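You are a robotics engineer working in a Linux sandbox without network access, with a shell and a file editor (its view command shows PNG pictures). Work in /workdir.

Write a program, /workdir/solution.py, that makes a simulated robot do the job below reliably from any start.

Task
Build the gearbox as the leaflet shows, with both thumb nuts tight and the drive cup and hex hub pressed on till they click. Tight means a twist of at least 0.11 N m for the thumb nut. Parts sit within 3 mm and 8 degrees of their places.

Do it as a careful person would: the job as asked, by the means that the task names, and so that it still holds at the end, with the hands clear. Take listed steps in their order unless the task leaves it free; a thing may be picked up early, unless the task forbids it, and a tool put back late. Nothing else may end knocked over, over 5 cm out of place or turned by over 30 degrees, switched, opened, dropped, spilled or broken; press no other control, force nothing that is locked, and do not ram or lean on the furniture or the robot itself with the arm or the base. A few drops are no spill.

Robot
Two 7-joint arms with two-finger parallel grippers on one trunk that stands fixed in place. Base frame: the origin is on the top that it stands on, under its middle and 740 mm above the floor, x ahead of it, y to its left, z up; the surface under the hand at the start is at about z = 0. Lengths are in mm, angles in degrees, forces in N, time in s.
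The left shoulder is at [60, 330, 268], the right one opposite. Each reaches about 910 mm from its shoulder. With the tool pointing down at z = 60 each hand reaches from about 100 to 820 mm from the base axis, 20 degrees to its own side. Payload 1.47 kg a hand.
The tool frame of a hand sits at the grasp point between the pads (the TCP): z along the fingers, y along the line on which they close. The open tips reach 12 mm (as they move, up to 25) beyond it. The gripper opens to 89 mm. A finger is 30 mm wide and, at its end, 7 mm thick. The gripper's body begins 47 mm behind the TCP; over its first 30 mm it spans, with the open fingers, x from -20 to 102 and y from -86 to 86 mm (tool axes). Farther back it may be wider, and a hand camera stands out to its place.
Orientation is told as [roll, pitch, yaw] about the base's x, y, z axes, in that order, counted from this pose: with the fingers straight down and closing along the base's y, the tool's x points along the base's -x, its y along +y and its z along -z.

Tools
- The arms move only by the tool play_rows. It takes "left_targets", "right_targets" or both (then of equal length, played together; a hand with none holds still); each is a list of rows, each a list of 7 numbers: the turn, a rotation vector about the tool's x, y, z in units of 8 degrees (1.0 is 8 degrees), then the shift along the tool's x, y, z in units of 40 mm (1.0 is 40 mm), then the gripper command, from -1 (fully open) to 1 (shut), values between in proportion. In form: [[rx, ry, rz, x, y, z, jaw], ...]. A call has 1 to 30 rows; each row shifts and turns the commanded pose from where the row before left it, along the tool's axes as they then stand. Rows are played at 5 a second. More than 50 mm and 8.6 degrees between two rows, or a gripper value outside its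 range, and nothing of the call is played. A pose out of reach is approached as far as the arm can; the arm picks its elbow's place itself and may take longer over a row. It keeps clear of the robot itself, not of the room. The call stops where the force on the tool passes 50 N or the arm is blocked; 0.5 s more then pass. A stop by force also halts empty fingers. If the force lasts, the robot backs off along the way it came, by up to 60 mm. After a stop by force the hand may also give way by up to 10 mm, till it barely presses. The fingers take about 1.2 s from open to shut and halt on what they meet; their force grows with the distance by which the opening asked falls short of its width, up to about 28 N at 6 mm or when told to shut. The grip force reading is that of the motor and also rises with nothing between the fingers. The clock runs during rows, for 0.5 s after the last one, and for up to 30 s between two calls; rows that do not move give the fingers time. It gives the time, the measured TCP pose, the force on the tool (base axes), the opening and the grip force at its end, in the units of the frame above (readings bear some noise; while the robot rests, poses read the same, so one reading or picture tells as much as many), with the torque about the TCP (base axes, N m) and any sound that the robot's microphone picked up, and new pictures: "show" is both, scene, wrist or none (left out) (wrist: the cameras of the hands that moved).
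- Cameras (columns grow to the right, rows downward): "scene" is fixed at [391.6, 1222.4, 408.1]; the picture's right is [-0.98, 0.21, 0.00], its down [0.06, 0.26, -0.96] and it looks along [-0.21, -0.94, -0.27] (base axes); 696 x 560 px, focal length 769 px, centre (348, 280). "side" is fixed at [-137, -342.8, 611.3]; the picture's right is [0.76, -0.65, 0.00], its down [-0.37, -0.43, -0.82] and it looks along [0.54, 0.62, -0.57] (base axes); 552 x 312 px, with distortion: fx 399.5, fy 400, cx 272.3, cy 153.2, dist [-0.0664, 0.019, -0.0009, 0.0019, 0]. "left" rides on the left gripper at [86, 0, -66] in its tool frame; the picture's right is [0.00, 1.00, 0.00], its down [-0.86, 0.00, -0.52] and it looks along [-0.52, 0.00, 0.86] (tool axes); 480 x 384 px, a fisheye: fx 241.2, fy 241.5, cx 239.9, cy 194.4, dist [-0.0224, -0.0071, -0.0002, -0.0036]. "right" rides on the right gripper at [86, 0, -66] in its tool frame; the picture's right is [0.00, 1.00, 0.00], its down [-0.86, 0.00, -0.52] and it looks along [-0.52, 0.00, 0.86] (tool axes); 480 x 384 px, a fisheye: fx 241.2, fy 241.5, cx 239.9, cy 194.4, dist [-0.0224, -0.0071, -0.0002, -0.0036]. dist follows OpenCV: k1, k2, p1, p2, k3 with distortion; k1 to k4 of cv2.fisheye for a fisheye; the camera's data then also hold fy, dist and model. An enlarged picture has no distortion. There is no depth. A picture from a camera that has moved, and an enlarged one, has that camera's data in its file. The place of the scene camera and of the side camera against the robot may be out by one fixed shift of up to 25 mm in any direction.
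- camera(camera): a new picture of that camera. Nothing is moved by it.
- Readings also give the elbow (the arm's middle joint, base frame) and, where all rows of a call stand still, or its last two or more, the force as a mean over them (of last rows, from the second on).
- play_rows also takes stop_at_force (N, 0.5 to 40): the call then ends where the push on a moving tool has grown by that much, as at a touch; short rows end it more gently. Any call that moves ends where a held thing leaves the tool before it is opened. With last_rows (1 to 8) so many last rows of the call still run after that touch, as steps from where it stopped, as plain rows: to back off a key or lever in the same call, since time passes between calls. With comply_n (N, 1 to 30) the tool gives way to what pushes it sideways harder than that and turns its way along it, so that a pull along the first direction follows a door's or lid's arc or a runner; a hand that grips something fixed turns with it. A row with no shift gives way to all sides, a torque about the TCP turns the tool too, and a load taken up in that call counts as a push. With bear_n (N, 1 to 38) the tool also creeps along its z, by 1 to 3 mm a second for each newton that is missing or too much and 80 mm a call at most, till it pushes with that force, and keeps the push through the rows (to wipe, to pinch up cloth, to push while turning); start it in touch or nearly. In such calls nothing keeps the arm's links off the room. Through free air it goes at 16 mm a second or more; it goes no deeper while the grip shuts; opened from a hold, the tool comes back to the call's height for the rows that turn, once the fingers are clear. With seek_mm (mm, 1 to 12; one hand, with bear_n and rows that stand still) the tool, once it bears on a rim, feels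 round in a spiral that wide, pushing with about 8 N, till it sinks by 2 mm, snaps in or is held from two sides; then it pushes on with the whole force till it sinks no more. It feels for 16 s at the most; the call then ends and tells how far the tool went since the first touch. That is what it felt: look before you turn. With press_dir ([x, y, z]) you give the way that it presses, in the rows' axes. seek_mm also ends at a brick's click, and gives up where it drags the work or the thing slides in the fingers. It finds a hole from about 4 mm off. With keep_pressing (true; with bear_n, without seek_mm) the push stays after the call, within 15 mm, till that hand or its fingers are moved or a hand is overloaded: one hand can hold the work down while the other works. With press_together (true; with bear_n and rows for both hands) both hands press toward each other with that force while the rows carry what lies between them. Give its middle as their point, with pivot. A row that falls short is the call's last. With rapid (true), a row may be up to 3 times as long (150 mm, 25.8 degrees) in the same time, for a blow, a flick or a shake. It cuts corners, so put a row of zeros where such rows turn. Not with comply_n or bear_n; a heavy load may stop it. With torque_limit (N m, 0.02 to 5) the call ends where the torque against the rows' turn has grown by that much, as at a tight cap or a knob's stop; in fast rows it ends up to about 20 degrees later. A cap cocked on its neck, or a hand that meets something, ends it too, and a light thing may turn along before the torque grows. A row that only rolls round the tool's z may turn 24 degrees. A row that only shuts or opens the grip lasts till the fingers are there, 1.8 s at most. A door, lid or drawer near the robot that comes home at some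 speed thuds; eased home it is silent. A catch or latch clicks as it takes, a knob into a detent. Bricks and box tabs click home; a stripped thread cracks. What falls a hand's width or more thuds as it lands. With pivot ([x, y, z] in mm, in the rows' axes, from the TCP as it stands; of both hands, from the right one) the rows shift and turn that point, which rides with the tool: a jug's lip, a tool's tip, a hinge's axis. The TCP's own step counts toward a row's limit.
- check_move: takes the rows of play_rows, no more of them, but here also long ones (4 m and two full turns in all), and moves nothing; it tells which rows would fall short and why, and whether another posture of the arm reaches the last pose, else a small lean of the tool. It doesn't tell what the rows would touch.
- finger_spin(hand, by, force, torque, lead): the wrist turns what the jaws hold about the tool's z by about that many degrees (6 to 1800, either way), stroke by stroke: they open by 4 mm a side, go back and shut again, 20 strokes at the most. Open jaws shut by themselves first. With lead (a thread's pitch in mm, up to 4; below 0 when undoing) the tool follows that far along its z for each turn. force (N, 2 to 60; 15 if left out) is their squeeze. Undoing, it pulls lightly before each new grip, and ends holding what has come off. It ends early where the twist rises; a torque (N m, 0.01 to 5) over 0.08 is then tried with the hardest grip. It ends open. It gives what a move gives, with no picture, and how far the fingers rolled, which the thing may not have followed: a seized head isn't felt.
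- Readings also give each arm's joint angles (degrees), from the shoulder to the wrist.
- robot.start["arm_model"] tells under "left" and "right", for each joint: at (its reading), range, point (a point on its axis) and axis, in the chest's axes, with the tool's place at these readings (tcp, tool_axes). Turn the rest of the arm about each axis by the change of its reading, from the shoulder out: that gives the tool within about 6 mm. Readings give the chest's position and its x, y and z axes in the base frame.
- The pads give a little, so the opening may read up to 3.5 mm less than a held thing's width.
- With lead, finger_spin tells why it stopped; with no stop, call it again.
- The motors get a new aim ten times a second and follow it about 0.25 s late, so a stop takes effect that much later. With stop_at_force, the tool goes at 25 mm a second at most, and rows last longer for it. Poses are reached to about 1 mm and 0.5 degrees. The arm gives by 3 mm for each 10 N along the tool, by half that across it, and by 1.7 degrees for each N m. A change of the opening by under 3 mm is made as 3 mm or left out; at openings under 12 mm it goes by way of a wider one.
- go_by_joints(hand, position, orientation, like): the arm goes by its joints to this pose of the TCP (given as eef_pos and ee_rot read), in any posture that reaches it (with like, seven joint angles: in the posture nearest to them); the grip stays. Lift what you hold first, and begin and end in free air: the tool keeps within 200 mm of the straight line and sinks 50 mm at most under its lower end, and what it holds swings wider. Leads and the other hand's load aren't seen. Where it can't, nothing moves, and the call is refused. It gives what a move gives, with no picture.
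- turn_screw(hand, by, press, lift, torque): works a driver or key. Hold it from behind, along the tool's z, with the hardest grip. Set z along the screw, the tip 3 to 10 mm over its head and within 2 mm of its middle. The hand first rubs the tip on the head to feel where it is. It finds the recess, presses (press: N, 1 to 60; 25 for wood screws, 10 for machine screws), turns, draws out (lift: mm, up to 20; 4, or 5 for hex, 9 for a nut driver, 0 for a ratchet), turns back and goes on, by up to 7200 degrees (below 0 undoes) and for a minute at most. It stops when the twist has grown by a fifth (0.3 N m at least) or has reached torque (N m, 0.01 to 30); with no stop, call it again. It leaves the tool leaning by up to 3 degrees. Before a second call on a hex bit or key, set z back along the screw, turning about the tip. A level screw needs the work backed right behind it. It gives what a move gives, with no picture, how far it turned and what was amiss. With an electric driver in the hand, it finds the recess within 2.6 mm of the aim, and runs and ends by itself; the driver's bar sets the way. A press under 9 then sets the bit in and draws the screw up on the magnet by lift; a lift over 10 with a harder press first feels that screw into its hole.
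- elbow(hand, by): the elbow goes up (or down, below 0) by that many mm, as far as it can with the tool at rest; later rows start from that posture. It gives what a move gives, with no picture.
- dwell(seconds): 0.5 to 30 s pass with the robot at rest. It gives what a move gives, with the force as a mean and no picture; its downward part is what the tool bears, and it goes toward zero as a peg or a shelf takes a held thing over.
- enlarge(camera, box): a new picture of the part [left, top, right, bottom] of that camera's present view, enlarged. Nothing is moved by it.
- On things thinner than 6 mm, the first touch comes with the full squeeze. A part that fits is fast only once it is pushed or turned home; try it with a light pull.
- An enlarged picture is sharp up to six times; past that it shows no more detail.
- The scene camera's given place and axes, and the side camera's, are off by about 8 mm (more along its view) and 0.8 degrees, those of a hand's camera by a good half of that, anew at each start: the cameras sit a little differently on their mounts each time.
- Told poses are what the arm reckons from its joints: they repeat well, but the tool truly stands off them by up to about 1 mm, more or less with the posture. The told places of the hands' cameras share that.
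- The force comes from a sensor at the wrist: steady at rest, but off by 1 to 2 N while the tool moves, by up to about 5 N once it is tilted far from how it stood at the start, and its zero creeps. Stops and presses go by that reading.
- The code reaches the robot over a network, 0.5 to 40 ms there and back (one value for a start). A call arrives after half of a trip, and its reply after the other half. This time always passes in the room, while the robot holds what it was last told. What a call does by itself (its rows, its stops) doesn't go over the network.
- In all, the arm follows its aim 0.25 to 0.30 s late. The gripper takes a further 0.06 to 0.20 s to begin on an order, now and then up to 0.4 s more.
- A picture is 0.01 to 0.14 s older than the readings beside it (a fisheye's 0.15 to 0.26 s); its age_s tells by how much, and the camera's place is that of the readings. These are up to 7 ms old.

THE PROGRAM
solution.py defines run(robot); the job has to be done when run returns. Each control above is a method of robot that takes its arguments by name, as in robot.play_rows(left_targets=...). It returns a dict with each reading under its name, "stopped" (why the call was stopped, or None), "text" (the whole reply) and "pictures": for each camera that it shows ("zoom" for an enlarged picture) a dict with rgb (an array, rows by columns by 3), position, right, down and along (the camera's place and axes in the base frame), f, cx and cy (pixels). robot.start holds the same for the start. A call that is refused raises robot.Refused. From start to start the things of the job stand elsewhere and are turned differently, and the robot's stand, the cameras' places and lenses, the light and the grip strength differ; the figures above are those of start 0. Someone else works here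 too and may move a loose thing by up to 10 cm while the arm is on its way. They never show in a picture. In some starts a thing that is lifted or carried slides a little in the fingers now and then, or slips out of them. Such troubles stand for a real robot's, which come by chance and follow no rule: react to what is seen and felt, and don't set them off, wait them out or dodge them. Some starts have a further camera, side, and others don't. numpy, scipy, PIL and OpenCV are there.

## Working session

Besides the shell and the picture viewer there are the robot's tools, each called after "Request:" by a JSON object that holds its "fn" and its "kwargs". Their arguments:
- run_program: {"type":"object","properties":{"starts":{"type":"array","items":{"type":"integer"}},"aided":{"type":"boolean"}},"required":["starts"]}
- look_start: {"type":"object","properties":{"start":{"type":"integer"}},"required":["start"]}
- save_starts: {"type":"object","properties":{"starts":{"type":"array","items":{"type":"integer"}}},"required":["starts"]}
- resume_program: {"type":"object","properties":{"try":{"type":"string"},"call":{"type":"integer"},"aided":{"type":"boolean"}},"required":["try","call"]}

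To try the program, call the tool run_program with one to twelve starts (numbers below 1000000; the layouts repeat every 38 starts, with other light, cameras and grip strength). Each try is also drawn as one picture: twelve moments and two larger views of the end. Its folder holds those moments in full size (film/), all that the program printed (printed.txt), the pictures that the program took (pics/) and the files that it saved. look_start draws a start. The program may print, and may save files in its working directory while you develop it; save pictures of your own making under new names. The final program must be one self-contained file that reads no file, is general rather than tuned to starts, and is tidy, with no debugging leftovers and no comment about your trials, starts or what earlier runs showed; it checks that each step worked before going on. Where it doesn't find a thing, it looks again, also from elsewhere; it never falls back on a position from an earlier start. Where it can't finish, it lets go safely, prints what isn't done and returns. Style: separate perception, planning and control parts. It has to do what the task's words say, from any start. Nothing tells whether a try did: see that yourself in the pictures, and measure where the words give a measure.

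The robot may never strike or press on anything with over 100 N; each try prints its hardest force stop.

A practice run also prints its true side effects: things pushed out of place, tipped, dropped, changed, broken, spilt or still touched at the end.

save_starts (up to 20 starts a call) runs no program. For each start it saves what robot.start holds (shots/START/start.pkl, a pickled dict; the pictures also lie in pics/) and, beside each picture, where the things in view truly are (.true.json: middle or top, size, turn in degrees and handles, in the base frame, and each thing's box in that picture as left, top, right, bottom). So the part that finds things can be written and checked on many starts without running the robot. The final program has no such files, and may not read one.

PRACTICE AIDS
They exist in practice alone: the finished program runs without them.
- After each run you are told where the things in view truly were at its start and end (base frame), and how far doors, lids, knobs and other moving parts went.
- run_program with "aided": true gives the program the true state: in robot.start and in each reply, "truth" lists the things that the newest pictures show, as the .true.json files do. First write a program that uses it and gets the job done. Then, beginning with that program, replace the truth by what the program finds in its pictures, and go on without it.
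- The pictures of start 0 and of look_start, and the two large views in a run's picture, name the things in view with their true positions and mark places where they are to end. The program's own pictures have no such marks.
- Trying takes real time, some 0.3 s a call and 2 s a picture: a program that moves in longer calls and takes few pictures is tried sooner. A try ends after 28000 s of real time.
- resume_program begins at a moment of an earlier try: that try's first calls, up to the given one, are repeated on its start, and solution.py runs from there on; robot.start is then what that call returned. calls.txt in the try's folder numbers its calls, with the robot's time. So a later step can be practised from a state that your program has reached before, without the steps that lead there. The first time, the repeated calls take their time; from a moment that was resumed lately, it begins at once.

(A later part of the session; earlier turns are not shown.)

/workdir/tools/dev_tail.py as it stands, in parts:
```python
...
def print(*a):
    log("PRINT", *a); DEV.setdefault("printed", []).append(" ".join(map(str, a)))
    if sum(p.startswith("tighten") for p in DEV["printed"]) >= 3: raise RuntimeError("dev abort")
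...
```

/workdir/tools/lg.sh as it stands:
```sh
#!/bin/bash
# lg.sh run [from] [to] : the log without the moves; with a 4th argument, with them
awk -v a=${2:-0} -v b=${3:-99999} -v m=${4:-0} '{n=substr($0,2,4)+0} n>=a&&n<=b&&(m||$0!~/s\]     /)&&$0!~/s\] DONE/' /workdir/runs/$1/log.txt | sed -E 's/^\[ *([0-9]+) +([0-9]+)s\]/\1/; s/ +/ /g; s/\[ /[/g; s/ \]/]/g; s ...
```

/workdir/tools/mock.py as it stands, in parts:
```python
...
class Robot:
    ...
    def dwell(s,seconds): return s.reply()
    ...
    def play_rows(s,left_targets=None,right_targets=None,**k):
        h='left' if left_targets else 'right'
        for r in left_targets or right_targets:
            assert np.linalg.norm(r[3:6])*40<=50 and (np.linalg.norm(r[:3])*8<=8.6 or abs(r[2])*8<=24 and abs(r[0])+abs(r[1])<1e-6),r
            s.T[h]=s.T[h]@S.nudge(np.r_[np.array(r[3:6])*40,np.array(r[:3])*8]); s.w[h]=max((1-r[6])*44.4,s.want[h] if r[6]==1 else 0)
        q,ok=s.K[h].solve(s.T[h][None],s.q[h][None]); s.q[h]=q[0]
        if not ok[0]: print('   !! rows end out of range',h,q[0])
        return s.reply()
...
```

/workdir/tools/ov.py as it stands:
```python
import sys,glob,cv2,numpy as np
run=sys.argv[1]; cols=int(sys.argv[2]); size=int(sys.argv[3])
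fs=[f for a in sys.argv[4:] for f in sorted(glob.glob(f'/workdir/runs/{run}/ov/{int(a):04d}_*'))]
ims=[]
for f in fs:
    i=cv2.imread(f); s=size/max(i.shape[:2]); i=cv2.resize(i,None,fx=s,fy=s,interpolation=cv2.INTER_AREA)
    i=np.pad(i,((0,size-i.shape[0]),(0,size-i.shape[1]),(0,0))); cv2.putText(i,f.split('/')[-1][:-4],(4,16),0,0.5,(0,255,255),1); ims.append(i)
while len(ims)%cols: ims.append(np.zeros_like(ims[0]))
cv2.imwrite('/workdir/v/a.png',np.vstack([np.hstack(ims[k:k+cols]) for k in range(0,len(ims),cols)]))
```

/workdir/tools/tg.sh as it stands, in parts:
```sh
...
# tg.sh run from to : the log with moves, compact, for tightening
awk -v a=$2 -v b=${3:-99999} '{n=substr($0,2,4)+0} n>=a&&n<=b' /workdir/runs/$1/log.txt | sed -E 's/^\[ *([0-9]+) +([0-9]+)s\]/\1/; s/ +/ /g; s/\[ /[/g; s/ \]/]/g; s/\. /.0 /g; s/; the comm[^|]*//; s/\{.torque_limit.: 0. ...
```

View /workdir/v/a.png

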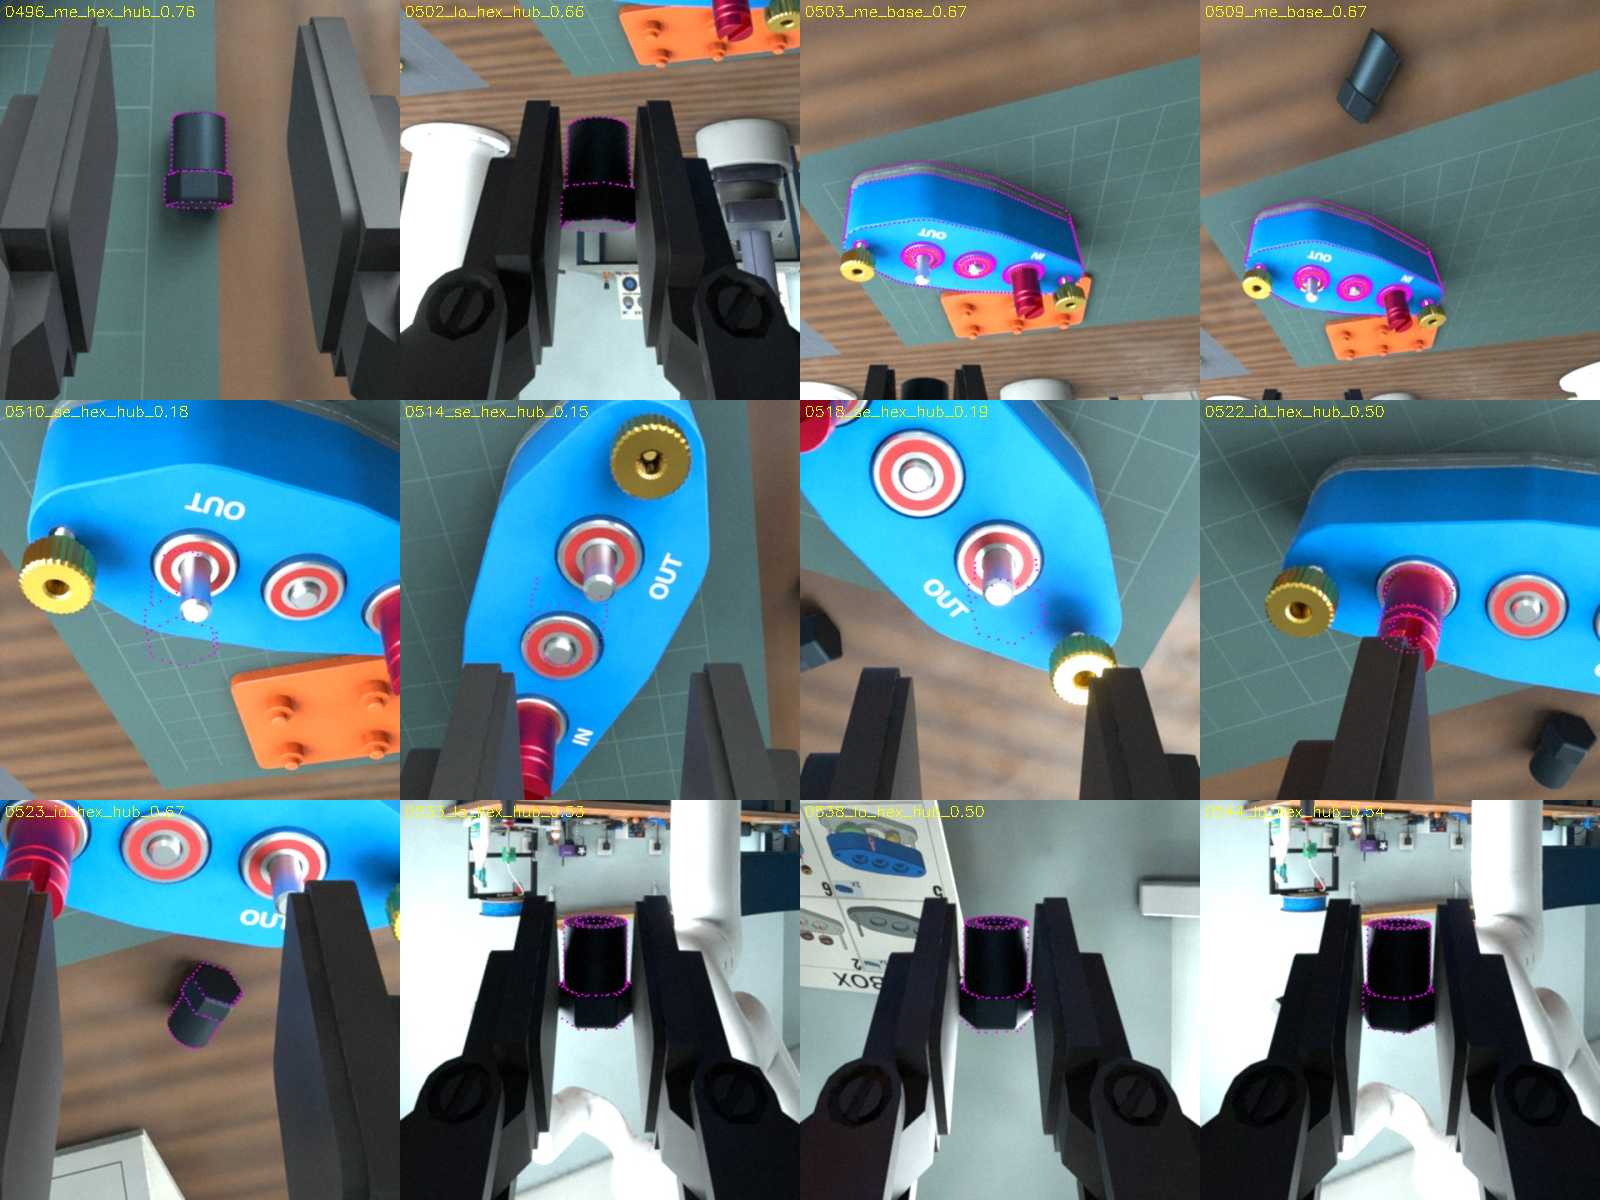

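```bash
cd /workdir && grep -n "class Seat" -A60 src/15_kit.py | head -90; for r in $(ls -d runs/0[23]*); do [ -f $r/log.txt ] && grep -H "lower \(hex hub\|drive cup\)\|seated \(hex hub\|drive cup\)" $r/log.txt | sed 's/runs\///; s/\/log.txt//' | cut -c1-110; done
```

```text
145:class Seat:
146-    """A part's place on the base, with the heights of its foot on the way in.
147-
148-    The part may first touch at meet. The hand lowers it toward lowest, till it pushes with
149-    force, and may let go once it is under enough. Left alone, it then stays at home.
150-    """
151-    name: str
152-    kind: Kind
153-    x: float
154-    meet: float
155-    enough: float
156-    lowest: float
157-    home: float
158-    force: float = 4.0
159-
160-    @property
161-    def highest(self):
162-        """The height above which a part has not gone in: nuts and caps are still to be driven down."""
163-        return self.meet - 2 if self.kind in (NUT, CUP, HUB) else self.home + 2.2
164-
165-    def pose(self, height=None):
166-        return shift(self.x, 0, self.home if height is None else height)
167-
168-
169-AXIS_NAMES = dict(zip(AXES, ("IN", "middle", "OUT")))
170-LOWER_BEARINGS = [Seat(f"{AXIS_NAMES[x]} bearing in the base", BEARING, x, 10, 8.8, 5.5, 5) for x in AXES]
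171-GEARS = [Seat(kind.name, kind, x, 12, 8, 5, 5.5) for kind, x in zip((INPUT, CLUSTER, OUTPUT), AXES)]
172-LID = Seat("cover", COVER, 0, 35.5, 13, 9.5, 10, 6.0)
173-NUTS = [Seat(f"{end} thumb nut", NUT, x, 54, 51.5, 47, 47.6, 3.0) for end, x in zip(("IN", "OUT"), STUDS)]
174-UPPER_BEARINGS = [Seat(f"{AXIS_NAMES[x]} bearing in the cover", BEARING, x, 47.5 if x == MIDDLE else 60.5,
175-                       41.8, 38.5, 37.6) for x in AXES]
176-CAPS = [Seat(kind.name, kind, x, 60.5, 56, 50, 51, 6.0) for kind, x in ((CUP, IN), (HUB, OUT))]
177-SEATS = LOWER_BEARINGS + GEARS + [LID] + NUTS + UPPER_BEARINGS + CAPS
178-NUT_WIDTH, NUT_SEATED, NUT_PITCH, NUT_TWIST = 17.7, 43.0, 0.8, 0.11
179-CAP_PRESSED = 44.6
180-
181-LEAFLET_WIDTH = 420.0
182-LEAFLET = Shape([Column([(0, 0), (196, 0), (196, 150), (140, 268), (132, 268)],
183-                        -LEAFLET_WIDTH / 2, LEAFLET_WIDTH / 2)])
184-
185-
022_start8:[ 350   976s] lower drive cup True foot 54.5
022_start8:[ 354   986s] seated drive cup 50.26 0.64 [-1.6  1.2 50.3] t0.5
022_start8:[ 366  1040s] seated drive cup 47.01 0.60 [-0.9  1.1 47. ] t0.4
022_start8:[ 379  1126s] seated drive cup 46.3 0.56 [-0.9 -0.3 46.3] t0.4
022_start8:[ 392  1216s] seated drive cup 45.82 0.60 [-0.4 -0.8 45.8] t0.5
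022_start8:[ 405  1304s] seated drive cup 48.27 0.65 [ 0.1  1.5 48.3] t0.8
022_start8:[ 418  1385s] seated drive cup 46.26 0.66 [ 0.1 -0.3 46.3] t0.2
022_start8:[ 431  1461s] seated drive cup 44.53 0.69 [-0.6 -1.1 44.5] t0.2
027_start80:[ 467  2194s] lower drive cup True foot 53.7
027_start80:[ 471  2208s] seated drive cup None 0.23 [ 2.5 -2.3 41.5] t0.1
027_start80:[ 475  2217s] seated drive cup None 0.27 [ 4.1 -1.4 54.5] t0.2
027_start80:[ 479  2224s] seated drive cup None 0.23 [ 0.4  3.  46.1] t0.2
027_start80:[ 544  2410s] lower drive cup True foot 53.8
027_start80:[ 548  2421s] seated drive cup 52.62 0.58 [ 1.   0.5 52.6] t0.0
027_start80:[ 560  2475s] seated drive cup 44.93 0.64 [ 0.4  0.2 44.9] t0.1
027_start80:[ 596  2588s] lower hex hub True foot 54.1
027_start80:[ 600  2599s] seated hex hub 53.19 0.64 [ 0.1 -0.1 53.2] t0.6
027_start80:[ 612  2653s] seated hex hub 43.28 0.54 [-0.3 -0.1 43.3] t0.2
034_start164:[ 460  1017s] lower drive cup True foot 54.6
034_start164:[ 464  1025s] seated drive cup 53.25 0.72 [ 0.1  0.2 53.2] t1.1
034_start164:[ 476  1073s] seated drive cup 43.71 0.69 [ 0.2  0.2 43.7] t0.7
034_start164:[ 506  1157s] lower hex hub True foot 54.6
034_start164:[ 510  1168s] seated hex hub None 0.18 [ 3.5  0.9 45.6] t0.1
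034_start164:[ 514  1175s] seated hex hub None 0.15 [-2.5  7.  54.8] t0.0
034_start164:[ 518  1183s] seated hex hub None 0.19 [ 0.8  1.1 44.6] t0.2
034_start164:[ 558  1320s] lower hex hub True foot 55.6
034_start164:[ 562  1333s] seated hex hub None 0.24 [-0.5 -2.1 45.1] t0.2
034_start164:[ 566  1341s] seated hex hub None 0.25 [-4.  -1.2 44.2] t0.2
034_start164:[ 570  1349s] seated hex hub None 0.16 [ 0.4 -0.4 53.3] t0.1
034_start164:[ 660  1583s] lower hex hub True foot 54.1
034_start164:[ 664  1597s] seated hex hub None 0.25 [ 0.1  1.2 57.2] t0.0
034_start164:[ 668  1605s] seated hex hub None 0.19 [-0.8 -2.3 46.4] t0.0
034_start164:[ 672  1613s] seated hex hub None 0.19 [ 5.4 -0.7 44.4] t0.1
034_start164:[ 689  1658s] lower hex hub True foot 55.5
034_start164:[ 693  1667s] seated hex hub 61.44 0.55 [-0.  -0.7 61.4] t0.2
034_start164:[ 697  1675s] seated hex hub 57.21 0.42 [-0.1 -0.7 57.2] t0.5
034_start164:[ 709  1728s] seated hex hub 45.65 0.64 [-0.1  0.1 45.6] t0.2
034_start184:[ 492  1115s] lower drive cup True foot 54.2
034_start184:[ 496  1128s] seated drive cup 55.56 0.65 [-0.3  0.1 55.6] t0.5
034_start184:[ 508  1182s] seated drive cup 46.27 0.69 [-0.1  0.1 46.3] t0.3
034_start184:[ 540  1271s] lower hex hub True foot 54.1
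034_start184:[ 544  1286s] seated hex hub 52.76 0.69 [ 0.  -0.  52.8] t0.1
034_start184:[ 555  1326s] seated hex hub 43.04 0.63 [ 0.   0.1 43. ] t0.1
```

```bash
cd /workdir && sed -n 1,120p src/15_kit.py
```

```text
@dataclass(frozen=True)
class Colour:
    """Ranges of hue (degrees), saturation, and brightness against the bench around."""
    hue: tuple
    saturation: tuple
    brightness: tuple

    def likeness(self, rgb, around):
        """From 0 to 1: how well each pixel has this colour, given the grey of the bench around it."""
        def within(values, bounds, softness):
            return np.clip(1 + np.minimum(values - bounds[0], bounds[1] - values) / softness, 0, 1)

        hue, saturation, _ = cv2.split(cv2.cvtColor(rgb / 255, cv2.COLOR_RGB2HSV))
        middle = np.mean(self.hue)
        return (within(middle + wrap(hue - middle), self.hue, 10) * within(saturation, self.saturation, 0.1)
                * within(rgb.mean(axis=2) / (around + 0.5), self.brightness, 0.25))


@dataclass(frozen=True)
class Section:
    """A stretch of a part that can be gripped, with the heights and yaws that the pads may have."""
    foot: float
    top: float
    width: float
    heights: tuple
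    cost: float = 0.0
    x: float = 0.0
    yaws: tuple = (0,)


@dataclass(frozen=True, eq=False)
class Kind:
    """A kind of part.

    plain is its shape without fine detail. It looks the same after a turn by period, and if it
    is round, its turn does not matter. rests are the tilts at which it can lie on a flat top.
    """
    name: str
    colour: Colour
    shape: Shape
    plain: Shape
    period: float = 0.0
    round: bool = True
    rests: tuple = (0,)
    sections: tuple = ()
    count: int = 1

    @cached_property
    def heart(self):
        """The middle of its wide pieces, where its colour shows most."""
        solids = self.plain.solids
        return np.average([(*solid.at, (solid.foot + solid.top) / 2) for solid in solids], axis=0,
                          weights=[solid.radius ** 4 * (solid.top - solid.foot) for solid in solids])

    @cached_property
    def flesh(self):
        """Points on it and inside it."""
        return np.vstack([self.heart + (self.plain.hull - self.heart) * scale
                          for scale in ((1, 1, 1), (0.5, 0.5, 1), (0.5, 0.5, 0))])

    def resting(self, tilt, yaw, heart):
        """Its pose at this tilt and yaw, on the level and with its heart above this point."""
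        turned = turn("yz", (tilt, yaw))
        lowest = apply(turned, self.shape.hull)[:, 2].min()
        return pose(np.subtract(heart, np.r_[apply(turned, self.heart)[:2], lowest])) @ turned


def gear(name, colour, length, wheels, rests, sections):
    core = [Column(4, 0, length, (1, 1)), Column(6, 6.5, 27.1)]
    shape = Shape(core + [Column(toothed(teeth), foot, top) for teeth, foot, top in wheels])
    plain = Shape(core + [Column(0.625 * teeth + 0.7, foot, top) for teeth, foot, top in wheels])
    return Kind(name, colour, shape, plain, 360 / wheels[0][0], rests=rests, sections=sections)


def simple(name, colour, shape, **more):
    return Kind(name, colour, shape, shape, **more)


IN, MIDDLE, OUT = AXES = (-31.25, 0.0, 31.25)
STUDS = (-60.0, 66.1)
PEGS = [(x, y) for x in (-42, 0, 42) for y in (-21, 21)]
RACK_SHOULDER = 13.0
LOBES = [(-50.95, 18.1), (0.1, 28.15), (31.3, 29.15), (58.4, 17.0)]
OUTLINE = hull_of([(x, 0, radius) for x, radius in LOBES])
ORANGE = Colour((6, 28), (0.55, 1), (1.2, 9))

BASE = simple(
    "base", Colour((165, 225), (0.05, 0.3), (1.35, 9)),
    Shape([Column(OUTLINE, 0, 10, (0, 0.5))]
          + [Column(2.45, 10, 53.9, (0, 0.95), (x, 0)) for x in STUDS],
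          [Column(11.16, 5, 10, (0, 0.8), (x, 0)) for x in AXES]),
    round=False, sections=(Section(0, 10, 57.5, (6.5,), 0, 15, (0, 180)),
                           *(Section(10, 53, 4.9, (24,), 3, x, range(0, 360, 20)) for x in STUDS)))
COVER = simple(
    "cover", Colour((185, 225), (0.6, 1), (0.8, 9)),
    Shape([Column(OUTLINE, 0, 33, (0, 0.5))],
          [Column(11.2, 27.6, 33, (0, 0.8), (x, 0)) for x in AXES]
          + [Column(5.1, 25.2, 27.7, at=(x, 0)) for x in AXES]
          + [Column(2.8, 25.2, 33, (0, 0.85), (x, 0)) for x in STUDS]
          + [Column(hull_of([(x, 0, radius - 3) for x, radius in LOBES]), -0.01, 25.21)]),
    round=False, sections=(Section(0, 33, 57.5, (20,), 0, 15, (0, 180)),))
BEARING = simple(
    "bearing", Colour((-25, 35), (0.1, 0.55), (1.2, 9)),
    Shape([Column(11, 0, 7, (0.5, 0.5))], [Column(4, 0, 7, (0.7, 0.7))],
          [ring(radius, z) for radius in (6.25, 9.35) for z in (0, 7)]),
    rests=(0, 90), sections=(Section(0, 7, 22, (7,)),), count=6)
INPUT = gear("input gear", Colour((42, 70), (0.45, 1), (0.8, 9)), 55, [(16, 8.4, 16.4)],
             (0, 101), (Section(28, 55, 8, (44, 36)), Section(17, 27, 12, (22.5,), 0.5)))
CLUSTER = gear("cluster gear", Colour((0, 360), (0, 0.17), (1.4, 9)), 42,
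               [(34, 8.4, 16.4), (14, 16.4, 25.4)], (0, 26, 127),
               (Section(28, 42, 8, (34, 38)), Section(8.4, 16.4, 43, (12.4,), 2.0)))
OUTPUT = gear("output gear", Colour((115, 162), (0.45, 1), (0.8, 9)), 55, [(36, 17.4, 25.4)],
              (0, 40, 125), (Section(28, 55, 8, (44, 36)), Section(17.4, 25.4, 45.5, (21.4,), 2.0)))
NUT = simple(
    "thumb nut", Colour((35, 65), (0.35, 0.9), (1.1, 9)),
    Shape([Column(5.3, 0, 4), Column(8.65, 4, 13, (0.2, 0.45))], [Column(2.8, 0, 13, (0.5, 0.5))]),
    rests=(0, 180, 90), sections=(Section(4, 13, 17.7, (9, 6.5, 4)),), count=2)
CUP_GROOVES = [ring(7.9, z) for z in (16.4, 19.7)]
CUP = Kind(
    "drive cup", Colour((-28, 2), (0.55, 1), (0.5, 9)),
```

```bash
cd /workdir && sed -n 120,143p src/15_kit.py; python tools/ov.py 034_start164 4 400 645 657 658 663 664 680 686 687 692 693 697 709
```

```text
    "drive cup", Colour((-28, 2), (0.55, 1), (0.5, 9)),
    Shape([Column(7.9, 0, 26, (0.3, 0.3))],
          [Column(4.14, 0, 12, (0.9, 0)), Column(box(9, 2.15), 19.9, 26.01)],
          CUP_GROOVES + [upright_line(corner, 20, 26) for corner in box(7.6, 2.15)]),
    Shape([Column(7.9, 0, 26, (0.3, 0.3))], [Column(4.14, 0, 12, (0.9, 0))], CUP_GROOVES),
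    180, rests=(0, 90, 180), sections=(Section(0, 26, 15.8, (19, 13, 8)),))
HUB = simple(
    "hex hub", Colour((0, 360), (0, 1), (0, 0.6)),
    Shape([Column(7.9, 0, 16, (0.3, 0)), Column(polygon(6, 9.75)[::-1, ::-1], 16, 24, (0.5, 0.5))],
          [Column(4.14, 0, 12, (0.9, 0))]),
    period=60, rests=(0, 88, 180),
    sections=(Section(16, 24, 19.3, (19,)), Section(0, 16, 15.8, (8,), 1.0)))
BEARING_RACK = simple(
    "bearing rack", ORANGE,
    Shape([Column(rounded_box(61, 40, 7.5), 0, 6, (0, 0.5))]
          + [Column(7, 6, RACK_SHOULDER, at=peg, drawn=False) for peg in PEGS]
          + [Column(3.5, RACK_SHOULDER, 17, at=peg, drawn=False) for peg in PEGS]),
    period=180, round=False)
GEAR_RACK = simple("gear rack", ORANGE, Shape([Column(rounded_box(82, 25, 7.5), 0, 11, (0, 0.5))]),
                   period=180, round=False)
RACK_DEPTHS = {BEARING_RACK: 6.0, GEAR_RACK: 12.0}
KINDS = (COVER, BASE, BEARING_RACK, GEAR_RACK, OUTPUT, CLUSTER, INPUT, CUP, NUT, HUB, BEARING)
```

View /workdir/v/a.png

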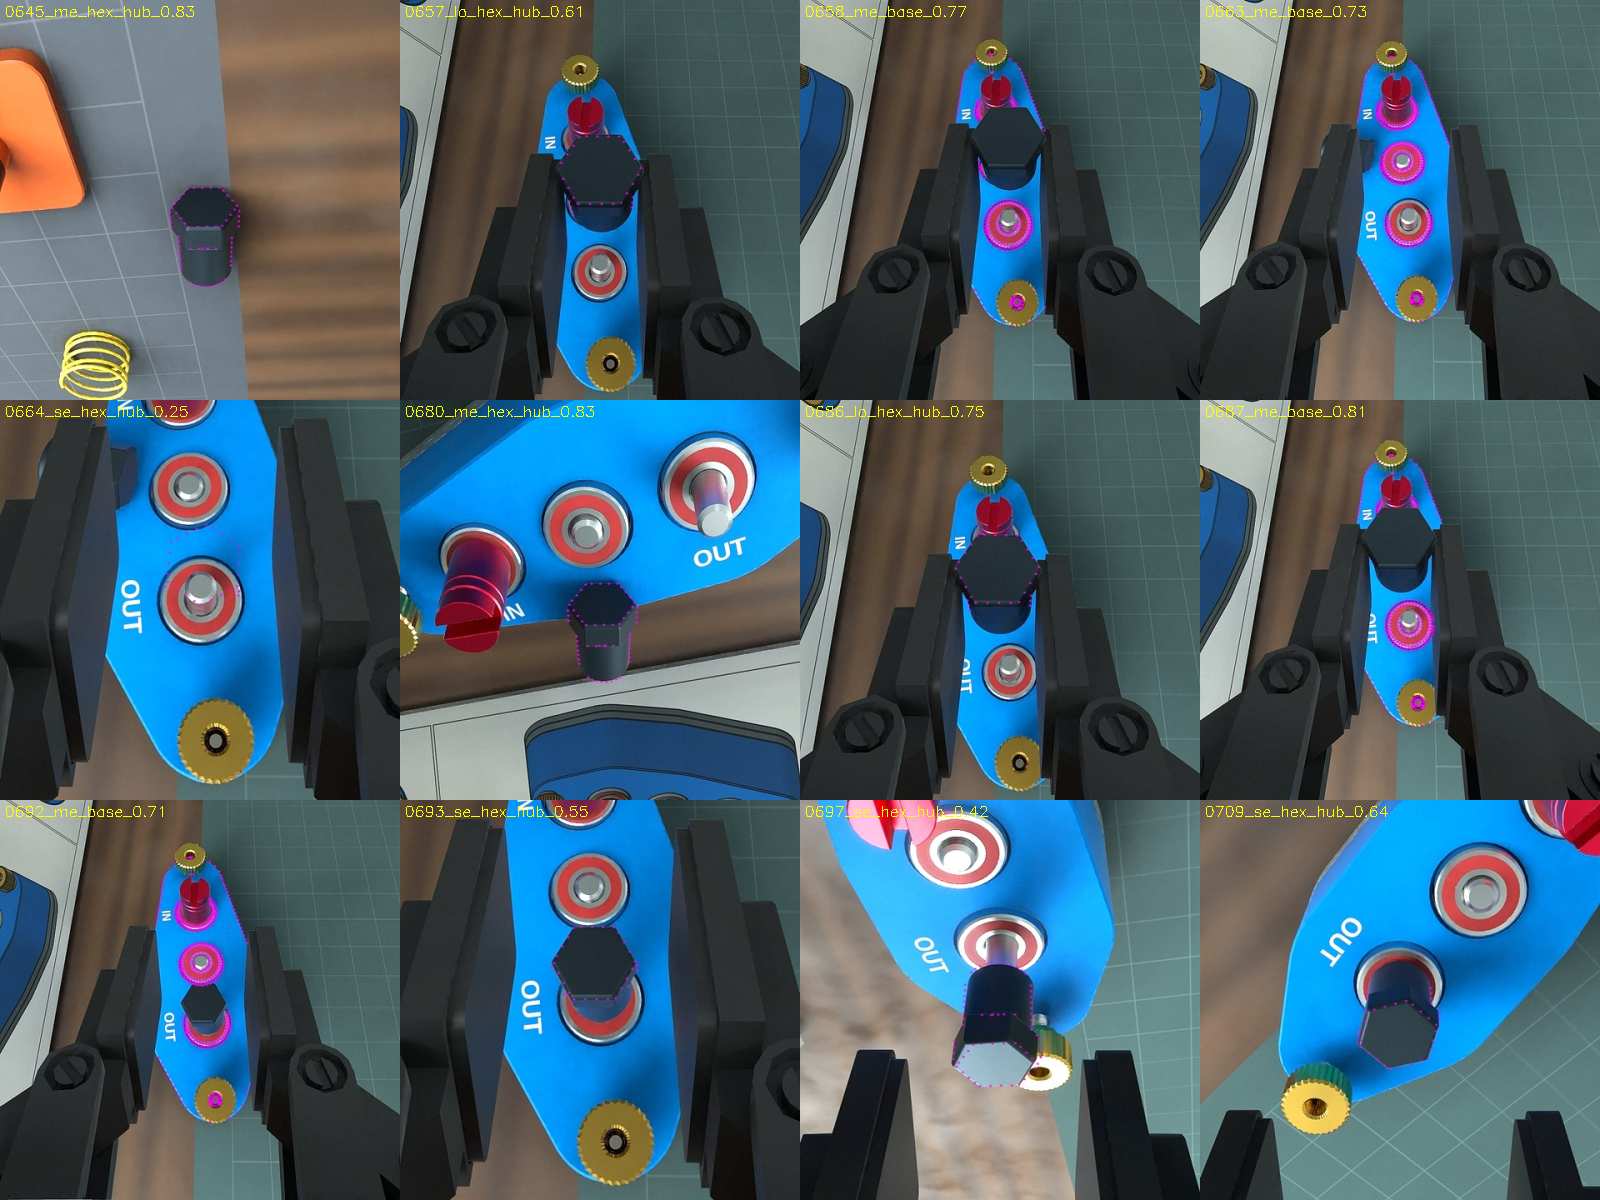

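```bash
cd /workdir && for r in 022_start8 027_start80 034_start164 034_start184; do for n in $(grep "lower \(hex hub\|drive cup\)" runs/$r/log.txt | cut -c2-5); do echo "== $r $n"; tools/lg.sh $r $((n-5)) $((n+4)) 1 | grep -v "measure\|go_by" | cut -c1-140; done; done | grep -v "^5[05][0-9]\|^6[5689][0-9]"
```

```text
== 022_start8 350
347 load drive cup 0.60 raw/used [-1.6 0.4 1.5] [-1.2 0.3 0.9] 0.2
349 play_ r 15 {'saf': 6.0} [383.8 -82.2 81.9] [1.1 60.4 -74.4] w 16.0 F [-0.9 -1.0 0.3] Tz -0.14 9s 
350 play_ r 7 {'saf': 6.0} [383.6 -82.6 73.7] [1.1 60.4 -74.4] w 16.0 F [-0.8 -0.9 -0.7] Tz -0.13 12s stopped in row 7 (right hand): FORCE; 
350 lower drive cup True foot 54.5
351 play_ r 1 [383.6 -82.9 74.9] [1.1 60.4 -74.4] w 23.1 F [-0.9 -0.9 0.2] Tz -0.15 4s 
352 play_ r 6 [383.9 -83.4 149.] [1.1 60.4 -74.4] w 23.1 F [-0.9 -0.8 0.2] Tz -0.14 2s 
354 seated drive cup 50.26 0.64 [-1.6 1.2 50.3] t0.5
354 STEP press the drive cup home
== 027_start80 467
464 load drive cup 0.60 raw/used [-1.0 -0.2 -0.5] [-1.6 -0.1 0.5] 0.5
466 play_ l 15 {'saf': 6.0} [389.9 -68.0 84.1] [-2.8 59.8 72.3] w 16.1 F [0.1 0.5 -0.6] Tz 0.02 10s 
467 play_ l 7 {'saf': 6.0} [389.9 -69.1 73.8] [-2.8 59.9 72.3] w 16.1 F [-0.2 0.7 1.2] Tz 0.05 13s stopped in row 7 (left hand): FORCE; the 
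467 lower drive cup True foot 53.7
468 play_ l 1 [389.2 -68.8 73.7] [-2.8 59.8 72.3] w 23.2 F [-0.1 0.5 -0.5] Tz 0.03 7s 
469 play_ l 6 [389.4 -68.6 148.4] [-2.9 59.8 72.3] w 23.2 F [0.1 0.5 -0.6] Tz 0.02 3s 
471 seated drive cup None 0.23 [2.5 -2.3 41.5] t0.1
== 027_start80 544
541 load drive cup 0.55 raw/used [-0.5 -0.7 1.2] [-0.0 -0.5 0.8] 0.2
543 play_ r 15 {'saf': 6.0} [385.2 -92.8 103.7] [0.3 -0.5 150.] w 16.1 F [0.9 0.3 0.2] Tz 0.02 12s 
544 play_ r 7 {'saf': 6.0} [384.4 -92.7 93.8] [0.3 -0.5 150.] w 16.1 F [1.1 0.3 -1.2] Tz 0.02 13s stopped in row 7 (right hand): FORCE; the 
544 lower drive cup True foot 53.8
545 play_ r 1 [384.6 -92.4 95.1] [0.3 -0.5 150.] w 22.8 F [0.8 0.3 0.1] Tz 0.01 4s 
546 play_ r 6 [384.7 -92.8 169.9] [0.4 -0.6 150.] w 22.8 F [0.5 0.4 0.1] Tz 0.01 3s 
548 seated drive cup 52.62 0.58 [1.0 0.5 52.6] t0.0
548 STEP press the drive cup home
== 027_start80 596
592 load hex hub 0.52 raw/used [0.9 0.1 0.4] [0.6 0.1 0.6] 0.8
594 play_ r 4 [428.6 -42.5 157.4] [0.0 -46.1 -59.9] w 19.6 F [0.7 0.2 0.2] Tz -0.07 4s 
595 play_ r 15 {'saf': 6.0} [428.9 -42.5 89.2] [0.0 -46.1 -59.9] w 19.6 F [0.8 0.2 -0.1] Tz -0.07 7s 
596 play_ r 7 {'saf': 6.0} [429.4 -41.6 79.9] [-0.1 -46.1 -59.8] w 19.6 F [1.1 0.5 -0.4] Tz -0.15 11s stopped in row 7 (right hand): FORCE; 
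596 lower hex hub True foot 54.1
597 play_ r 1 [429.2 -42.5 81.2] [-0.1 -46.1 -59.8] w 26.0 F [1.1 0.5 0.2] Tz -0.12 6s 
598 play_ r 6 [429.0 -42.7 155.4] [-0.1 -46.1 -59.8] w 26.0 F [1.1 0.1 0.1] Tz -0.1 2s 
600 seated hex hub 53.19 0.64 [0.1 -0.1 53.2] t0.6
600 STEP press the hex hub home
== 034_start164 460
457 load drive cup 0.57 raw/used [0.2 -1.3 0.1] [0.4 -0.8 0.4] 0.2
459 play_ l 15 {'saf': 6.0} [384.5 2.7 88.1] [-0.1 -44.6 150.1] w 15.6 F [0.3 -0.5 -0.6] Tz -0.03 8s 
460 play_ l 7 {'saf': 6.0} [384.5 1.9 79.9] [-0.1 -44.5 150.1] w 15.6 F [-0.1 -0.4 -0.8] Tz -0.04 7s stopped in row 7 (left hand): FORCE; th
460 lower drive cup True foot 54.6
461 play_ l 1 [383.7 2.4 80.1] [-0.1 -44.5 150.1] w 23.2 F [0.1 -0.6 -0.2] Tz -0.05 2s 
462 play_ l 6 [384.7 2.3 155.3] [-0.1 -44.5 150.1] w 23.2 F [0.1 -0.6 -0.6] Tz -0.06 2s 
464 seated drive cup 53.25 0.72 [0.1 0.2 53.2] t1.1
464 STEP press the drive cup home
== 034_start164 506
510 seated hex hub None 0.18 [3.5 0.9 45.6] t0.1
== 034_start164 558
560 play_ r 6 [403.1 7.8 148.] [-2.4 -60.1 122.1] w 26.4 F [0.0 -1.7 0.3] Tz -0.15 4s 
562 seated hex hub None 0.24 [-0.5 -2.1 45.1] t0.2
== 034_start164 660
== 034_start164 689
== 034_start184 492
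489 load drive cup 0.60 raw/used [-3.0 0.6 2.8] [-1.0 0.5 0.7] 1.6
491 play_ r 15 {'saf': 6.0} [340.7 227.4 103.3] [0.1 1.1 -74.8] w 15.5 F [0.8 -0.5 0.5] Tz 0.0 11s 
492 play_ r 7 {'saf': 6.0} [341.2 227.9 94.7] [0.1 1.0 -74.8] w 15.5 F [0.1 -1.0 0.] Tz 0.0 10s stopped in row 7 (right hand): FORCE; the 
492 lower drive cup True foot 54.2
493 play_ r 1 [340.3 227.6 95.3] [0.3 1.6 -74.8] w 22.9 F [0.1 -0.1 0.2] Tz -0.01 6s 
494 play_ r 6 [340.5 226.6 170.6] [0.3 1.5 -74.8] w 22.9 F [0.4 -0.4 0.4] Tz 0.0 2s 
496 seated drive cup 55.56 0.65 [-0.3 0.1 55.6] t0.5
496 STEP press the drive cup home
== 034_start184 540
536 load hex hub 0.63 raw/used [0.3 1.1 0.7] [0.4 0.7 0.5] 1.0
538 play_ l 4 [312.6 169.9 157.8] [0.0 -44.6 134.8] w 19.6 F [0.0 0.0 0.2] Tz -0.02 3s 
539 play_ l 15 {'saf': 6.0} [313.1 169.6 88.1] [0.0 -44.7 134.8] w 19.6 F [-0.5 -0.4 0.4] Tz -0.07 8s 
540 play_ l 7 {'saf': 6.0} [313.1 169.1 80.3] [0.0 -44.6 134.8] w 19.6 F [0.0 -0.1 -0.8] Tz -0.06 11s stopped in row 7 (left hand): FORCE; t
540 lower hex hub True foot 54.1
541 play_ l 1 [313.4 170.2 80.3] [0.5 -45.0 134.5] w 26.3 F [-0.2 -0.3 0.7] Tz -0.04 5s 
542 play_ l 6 [313.3 169.6 156.] [0.5 -45.0 134.5] w 26.3 F [0.0 -0.2 0.4] Tz -0.03 5s 
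544 seated hex hub 52.76 0.69 [0.0 -0.0 52.8] t0.1
544 STEP press the hex hub home
```

```bash
cd /workdir && sed -n 503,510p runs/034_start164/calls.txt | cut -c1-200; cp solution.py /tmp/keep_solution.py
cat > solution.py <<'EOF'
import numpy as np, cv2
def run(robot):
    def show(tag, r):
        print(tag, r["right_eef_pos"], r["right_grip_width"], r["right_force"], r.get("stopped"))
    def pic(tag):
        p = robot.enlarge(camera="right", box=[160, 90, 320, 250])["pictures"]["zoom"]
        cv2.imwrite(tag + ".png", np.asarray(p["rgb"], np.uint8)[..., ::-1])
    show("start", robot.start)
    pic("a")
    show("dwell", robot.dwell(seconds=1))
    j = 1 - 2 * 26.3 / 88.8
    show("open", robot.play_rows(right_targets=[[0, 0, 0, 0, 0, 0, j]]))
    pic("b")
    show("dwell", robot.dwell(seconds=1))
    pic("c")
EOF
```

```text
503 780.8 s enlarge
504 783.5 s play_rows
505 787.1 s play_rows
506 789.3 s play_rows
507 790.4 s play_rows
508 792.2 s play_rows
509 792.2 s enlarge
510 793.7 s enlarge
```

Request:
{"fn": "resume_program", "kwargs": {"try": "034_start164", "call": 506}}

```text
start 164: the program ran to its end; ended at 793 s after 6 calls; force stops 0; side effects: none; picture: runs/035_start164/film.png
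truly, at the start (base frame, mm): gearbox base middle [120.0, 36.0, 27.0], turned 84.0 degrees; skate bearing middle [234.0, 62.0, 17.0], turned -90.0 degrees; skate bearing middle [234.0, 20.0, 17.0], turned -90.0 degrees; skate bearing middle [234.0, -22.0, 17.0], turned -90.0 degrees; skate bearing middle [276.0, 62.0, 17.0], turned -90.0 degrees; skate bearing middle [276.0, 20.0, 17.0], turned -90.0 degrees; skate bearing middle [276.0, -22.0, 17.0], turned -90.0 degrees; input gear middle [205.0, -180.0, 28.0], turned 139.0 degrees; cluster gear middle [351.0, -72.0, 21.0], turned -170.0 degrees; output gear middle [414.0, -355.0, 28.0], turned -72.0 degrees; gearbox cover middle [439.0, -62.0, 16.0], turned 99.0 degrees; thumb nut middle [262.0, -175.0, 7.0], turned -171.0 degrees; thumb nut middle [422.0, -442.0, 7.0], turned -92.0 degrees; drive cup middle [110.0, -414.0, 8.0], turned 17.0 degrees; hex hub middle [278.0, -508.0, 8.0], turned -154.0 degrees; leaflet middle [628.0, -233.0, 133.0], turned -89.0 degrees
truly, at the end (base frame, mm): gearbox base middle [383.0, 42.0, 27.0], turned 60.0 degrees; skate bearing middle [366.0, 12.0, 41.0], turned -180.0 degrees; skate bearing middle [381.0, 40.0, 41.0], turned -120.0 degrees; skate bearing middle [397.0, 67.0, 41.0], turned -104.0 degrees; skate bearing middle [366.0, 12.0, 9.0], turned -90.0 degrees; skate bearing middle [381.0, 39.0, 9.0], turned -74.0 degrees; skate bearing middle [397.0, 67.0, 9.0], turned -44.0 degrees; input gear middle [366.0, 12.0, 33.0], turned 108.0 degrees; cluster gear middle [381.0, 39.0, 26.0], turned -123.0 degrees; output gear middle [397.0, 67.0, 33.0], turned -131.0 degrees; gearbox cover middle [383.0, 42.0, 26.0], turned 60.0 degrees; thumb nut middle [351.0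, -12.0, 54.0], turned -176.0 degrees; thumb nut middle [414.0, 97.0, 54.0], turned -98.0 degrees; drive cup middle [367.0, 12.0, 58.0], turned -40.0 degrees; hex hub middle [418.0, 64.0, 55.0], turned -61.0 degrees; bearing rack middle [255.0, 17.0, 9.0], turned -90.0 degrees
start [417.0, 61.9, 85.3] 18.4 [-0.8, -1.6, 2.1] stopped in row 7 (right hand): the force on the tool changed by as much as was asked; the commanded pose now lies on the row's line, as far along as the tool got
dwell [416.9, 61.2, 85.6] 18.4 [-0.4, -1.2, 3.0] None
open [416.9, 61.1, 84.5] 26.0 [0.0, -1.2, 0.4] None
dwell [417.0, 61.1, 84.6] 26.0 [0.1, -1.2, 0.4] None
```

```bash
cd /workdir && python -c "
import cv2,numpy as np,glob
I=[cv2.resize(cv2.imread(f'runs/035_start164/{k}.png'),(530,530)) for k in 'abc']
cv2.imwrite('v/a.png',np.clip(np.hstack(I)*1.6,0,255).astype('uint8'))"
```

```text
(no output)
```

View /workdir/v/a.png

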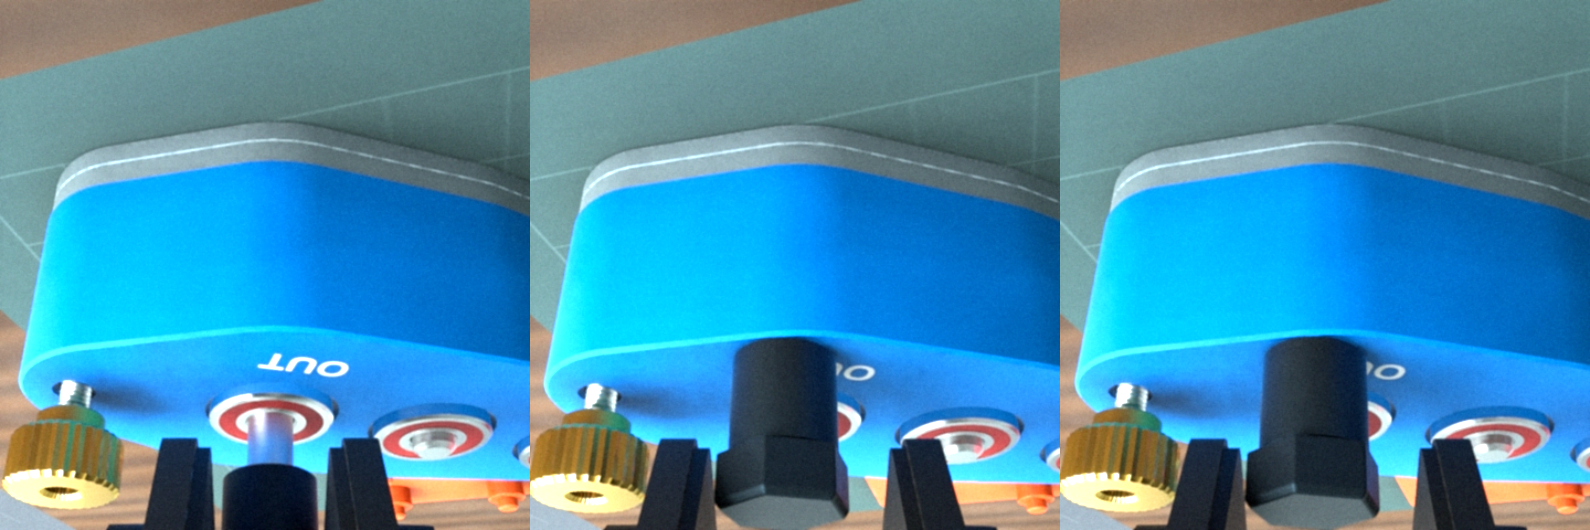

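```bash
cd /workdir && cat > solution.py <<'EOF'
import numpy as np, cv2
from scipy.spatial.transform import Rotation as R
def run(robot):
    def show(tag, r):
        print(tag, r["right_eef_pos"], r["right_grip_width"], r["right_force"], (r.get("stopped") or "")[:20]); return r
    def pic(tag):
        p = robot.enlarge(camera="right", box=[160, 110, 320, 270])["pictures"]["zoom"]
        cv2.imwrite(tag + ".png", np.asarray(p["rgb"], np.uint8)[..., ::-1])
    r = show("start", robot.start)
    T = R.from_euler("xyz", r["right_ee_rot"], degrees=True).as_matrix() @ np.diag([-1, 1, -1.])
    up = T.T @ [0, 0, 1.]
    def mv(dz, j=1): return robot.play_rows(right_targets=[[0, 0, 0, *(up * dz / 40), j]])
    for k in range(4): show("up", mv(0.7))
    pic("a")
    for k in range(9): show("down", mv(-0.7))
    for k in range(8): show("up", mv(0.7))
    pic("b")
    j = 1 - 2 * 26.3 / 88.8
    show("open", mv(0, j))
    pic("c")
EOF
```

```text
(no output)
```

Request:
{"fn": "resume_program", "kwargs": {"try": "034_start164", "call": 506}}

```text
start 164: the program ran to its end; ended at 806 s after 25 calls; force stops 0; side effects: none; picture: runs/036_start164/film.png
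truly, at the start (base frame, mm): gearbox base middle [120.0, 36.0, 27.0], turned 84.0 degrees; skate bearing middle [234.0, 62.0, 17.0], turned -90.0 degrees; skate bearing middle [234.0, 20.0, 17.0], turned -90.0 degrees; skate bearing middle [234.0, -22.0, 17.0], turned -90.0 degrees; skate bearing middle [276.0, 62.0, 17.0], turned -90.0 degrees; skate bearing middle [276.0, 20.0, 17.0], turned -90.0 degrees; skate bearing middle [276.0, -22.0, 17.0], turned -90.0 degrees; input gear middle [205.0, -180.0, 28.0], turned 139.0 degrees; cluster gear middle [351.0, -72.0, 21.0], turned -170.0 degrees; output gear middle [414.0, -355.0, 28.0], turned -72.0 degrees; gearbox cover middle [439.0, -62.0, 16.0], turned 99.0 degrees; thumb nut middle [262.0, -175.0, 7.0], turned -171.0 degrees; thumb nut middle [422.0, -442.0, 7.0], turned -92.0 degrees; drive cup middle [110.0, -414.0, 8.0], turned 17.0 degrees; hex hub middle [278.0, -508.0, 8.0], turned -154.0 degrees; leaflet middle [628.0, -233.0, 133.0], turned -89.0 degrees
truly, at the end (base frame, mm): gearbox base middle [383.0, 42.0, 27.0], turned 60.0 degrees; skate bearing middle [366.0, 12.0, 41.0], turned -180.0 degrees; skate bearing middle [381.0, 40.0, 41.0], turned -120.0 degrees; skate bearing middle [398.0, 67.0, 41.0], turned -104.0 degrees; cluster gear middle [381.0, 39.0, 26.0], turned -123.0 degrees; output gear middle [397.0, 67.0, 33.0], turned -131.0 degrees; gearbox cover middle [383.0, 42.0, 26.0], turned 60.0 degrees; thumb nut middle [351.0, -12.0, 54.0], turned -176.0 degrees; thumb nut middle [414.0, 97.0, 54.0], turned -98.0 degrees; drive cup middle [367.0, 12.0, 58.0], turned -40.0 degrees; hex hub middle [398.0, 66.0, 70.0], turned -87.0 degrees; bearing rack middle [255.0, 17.0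, 9.0], turned -90.0 degrees; rod end middle [360.0, 280.0, 27.0], turned -90.0 degrees; peg stand middle [360.0, 280.0, 9.0], turned -90.0 degrees; short spring middle [265.0, 280.0, 9.0], turned -90.0 degrees; spring seat middle [340.0, 355.0, 6.0], turned -90.0 degrees
start [417.0, 61.9, 85.3] 18.4 [-0.8, -1.6, 2.1] stopped in row 7 (ri
up [416.8, 61.1, 85.9] 18.4 [-0.1, -1.1, 1.5] 
up [416.9, 61.1, 86.2] 18.4 [-0.2, -1.1, 1.2] 
up [416.7, 61.3, 87.1] 18.4 [-0.2, -1.1, 0.6] 
up [416.7, 61.3, 87.1] 18.4 [0.0, -1.1, 0.5] 
down [416.8, 61.3, 87.1] 18.4 [-0.1, -1.2, 0.5] 
down [416.9, 61.5, 86.7] 18.4 [-0.2, -1.2, 1.9] 
down [416.8, 61.4, 86.5] 18.4 [-0.4, -1.1, 2.7] 
down [416.9, 61.4, 86.3] 18.4 [-0.5, -1.2, 3.0] 
down [417.2, 61.4, 85.8] 18.4 [-0.8, -1.5, 4.2] 
down [417.0, 61.1, 85.6] 18.4 [-0.6, -1.1, 4.4] 
down [417.2, 61.5, 85.5] 18.4 [-0.9, -1.5, 4.8] 
down [416.9, 61.5, 84.9] 18.4 [-0.7, -1.1, 5.8] 
down [417.1, 61.7, 84.5] 18.4 [-0.8, -1.4, 6.5] 
up [417.1, 61.7, 84.5] 18.4 [-0.8, -1.4, 6.5] 
up [416.9, 61.4, 84.5] 18.4 [-0.5, -1.0, 4.8] 
up [417.0, 61.5, 84.6] 18.4 [-0.4, -1.3, 3.5] 
up [417.0, 61.5, 84.6] 18.4 [-0.5, -1.2, 3.4] 
up [417.0, 61.5, 85.0] 18.4 [-0.4, -1.3, 2.1] 
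up [416.9, 61.5, 85.6] 18.4 [-0.3, -1.1, 1.7] 
up [416.9, 61.4, 86.0] 18.4 [-0.2, -1.1, 1.3] 
up [417.1, 61.4, 87.3] 18.4 [-0.1, -1.1, 0.6] 
open [417.1, 61.4, 87.2] 26.0 [0.1, -1.3, 0.1]
```

```bash
cd /workdir && cat > solution.py <<'EOF'
import numpy as np, cv2, re
from scipy.spatial.transform import Rotation as R
def run(robot):
    def show(tag, r):
        print(tag, r["right_eef_pos"], r["right_grip_width"], r["right_force"], (r.get("stopped") or "")[:20], re.findall("heard.*", r["text"]) or ""); return r
    def pic(tag):
        p = robot.enlarge(camera="right", box=[160, 110, 320, 270])["pictures"]["zoom"]
        cv2.imwrite(tag + ".png", np.asarray(p["rgb"], np.uint8)[..., ::-1])
    r = show("start", robot.start)
    T = R.from_euler("xyz", r["right_ee_rot"], degrees=True).as_matrix() @ np.diag([-1, 1, -1.])
    up = T.T @ [0, 0, 1.]
    def mv(dz, j=1): return robot.play_rows(right_targets=[[0, 0, 0, *(up * dz / 40), j]])
    for k in range(22):
        r = show("down", mv(-1.0))
        if r["right_force"][2] > 28 or "heard" in r["text"]: break
    pic("b")
    for k in range(20):
        r = show("up", mv(1.5))
        if r["right_force"][2] < 0.5: break
    j = 1 - 2 * 26.3 / 88.8
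    show("open", mv(0, j))
    pic("c")
EOF
```

```text
(no output)
```

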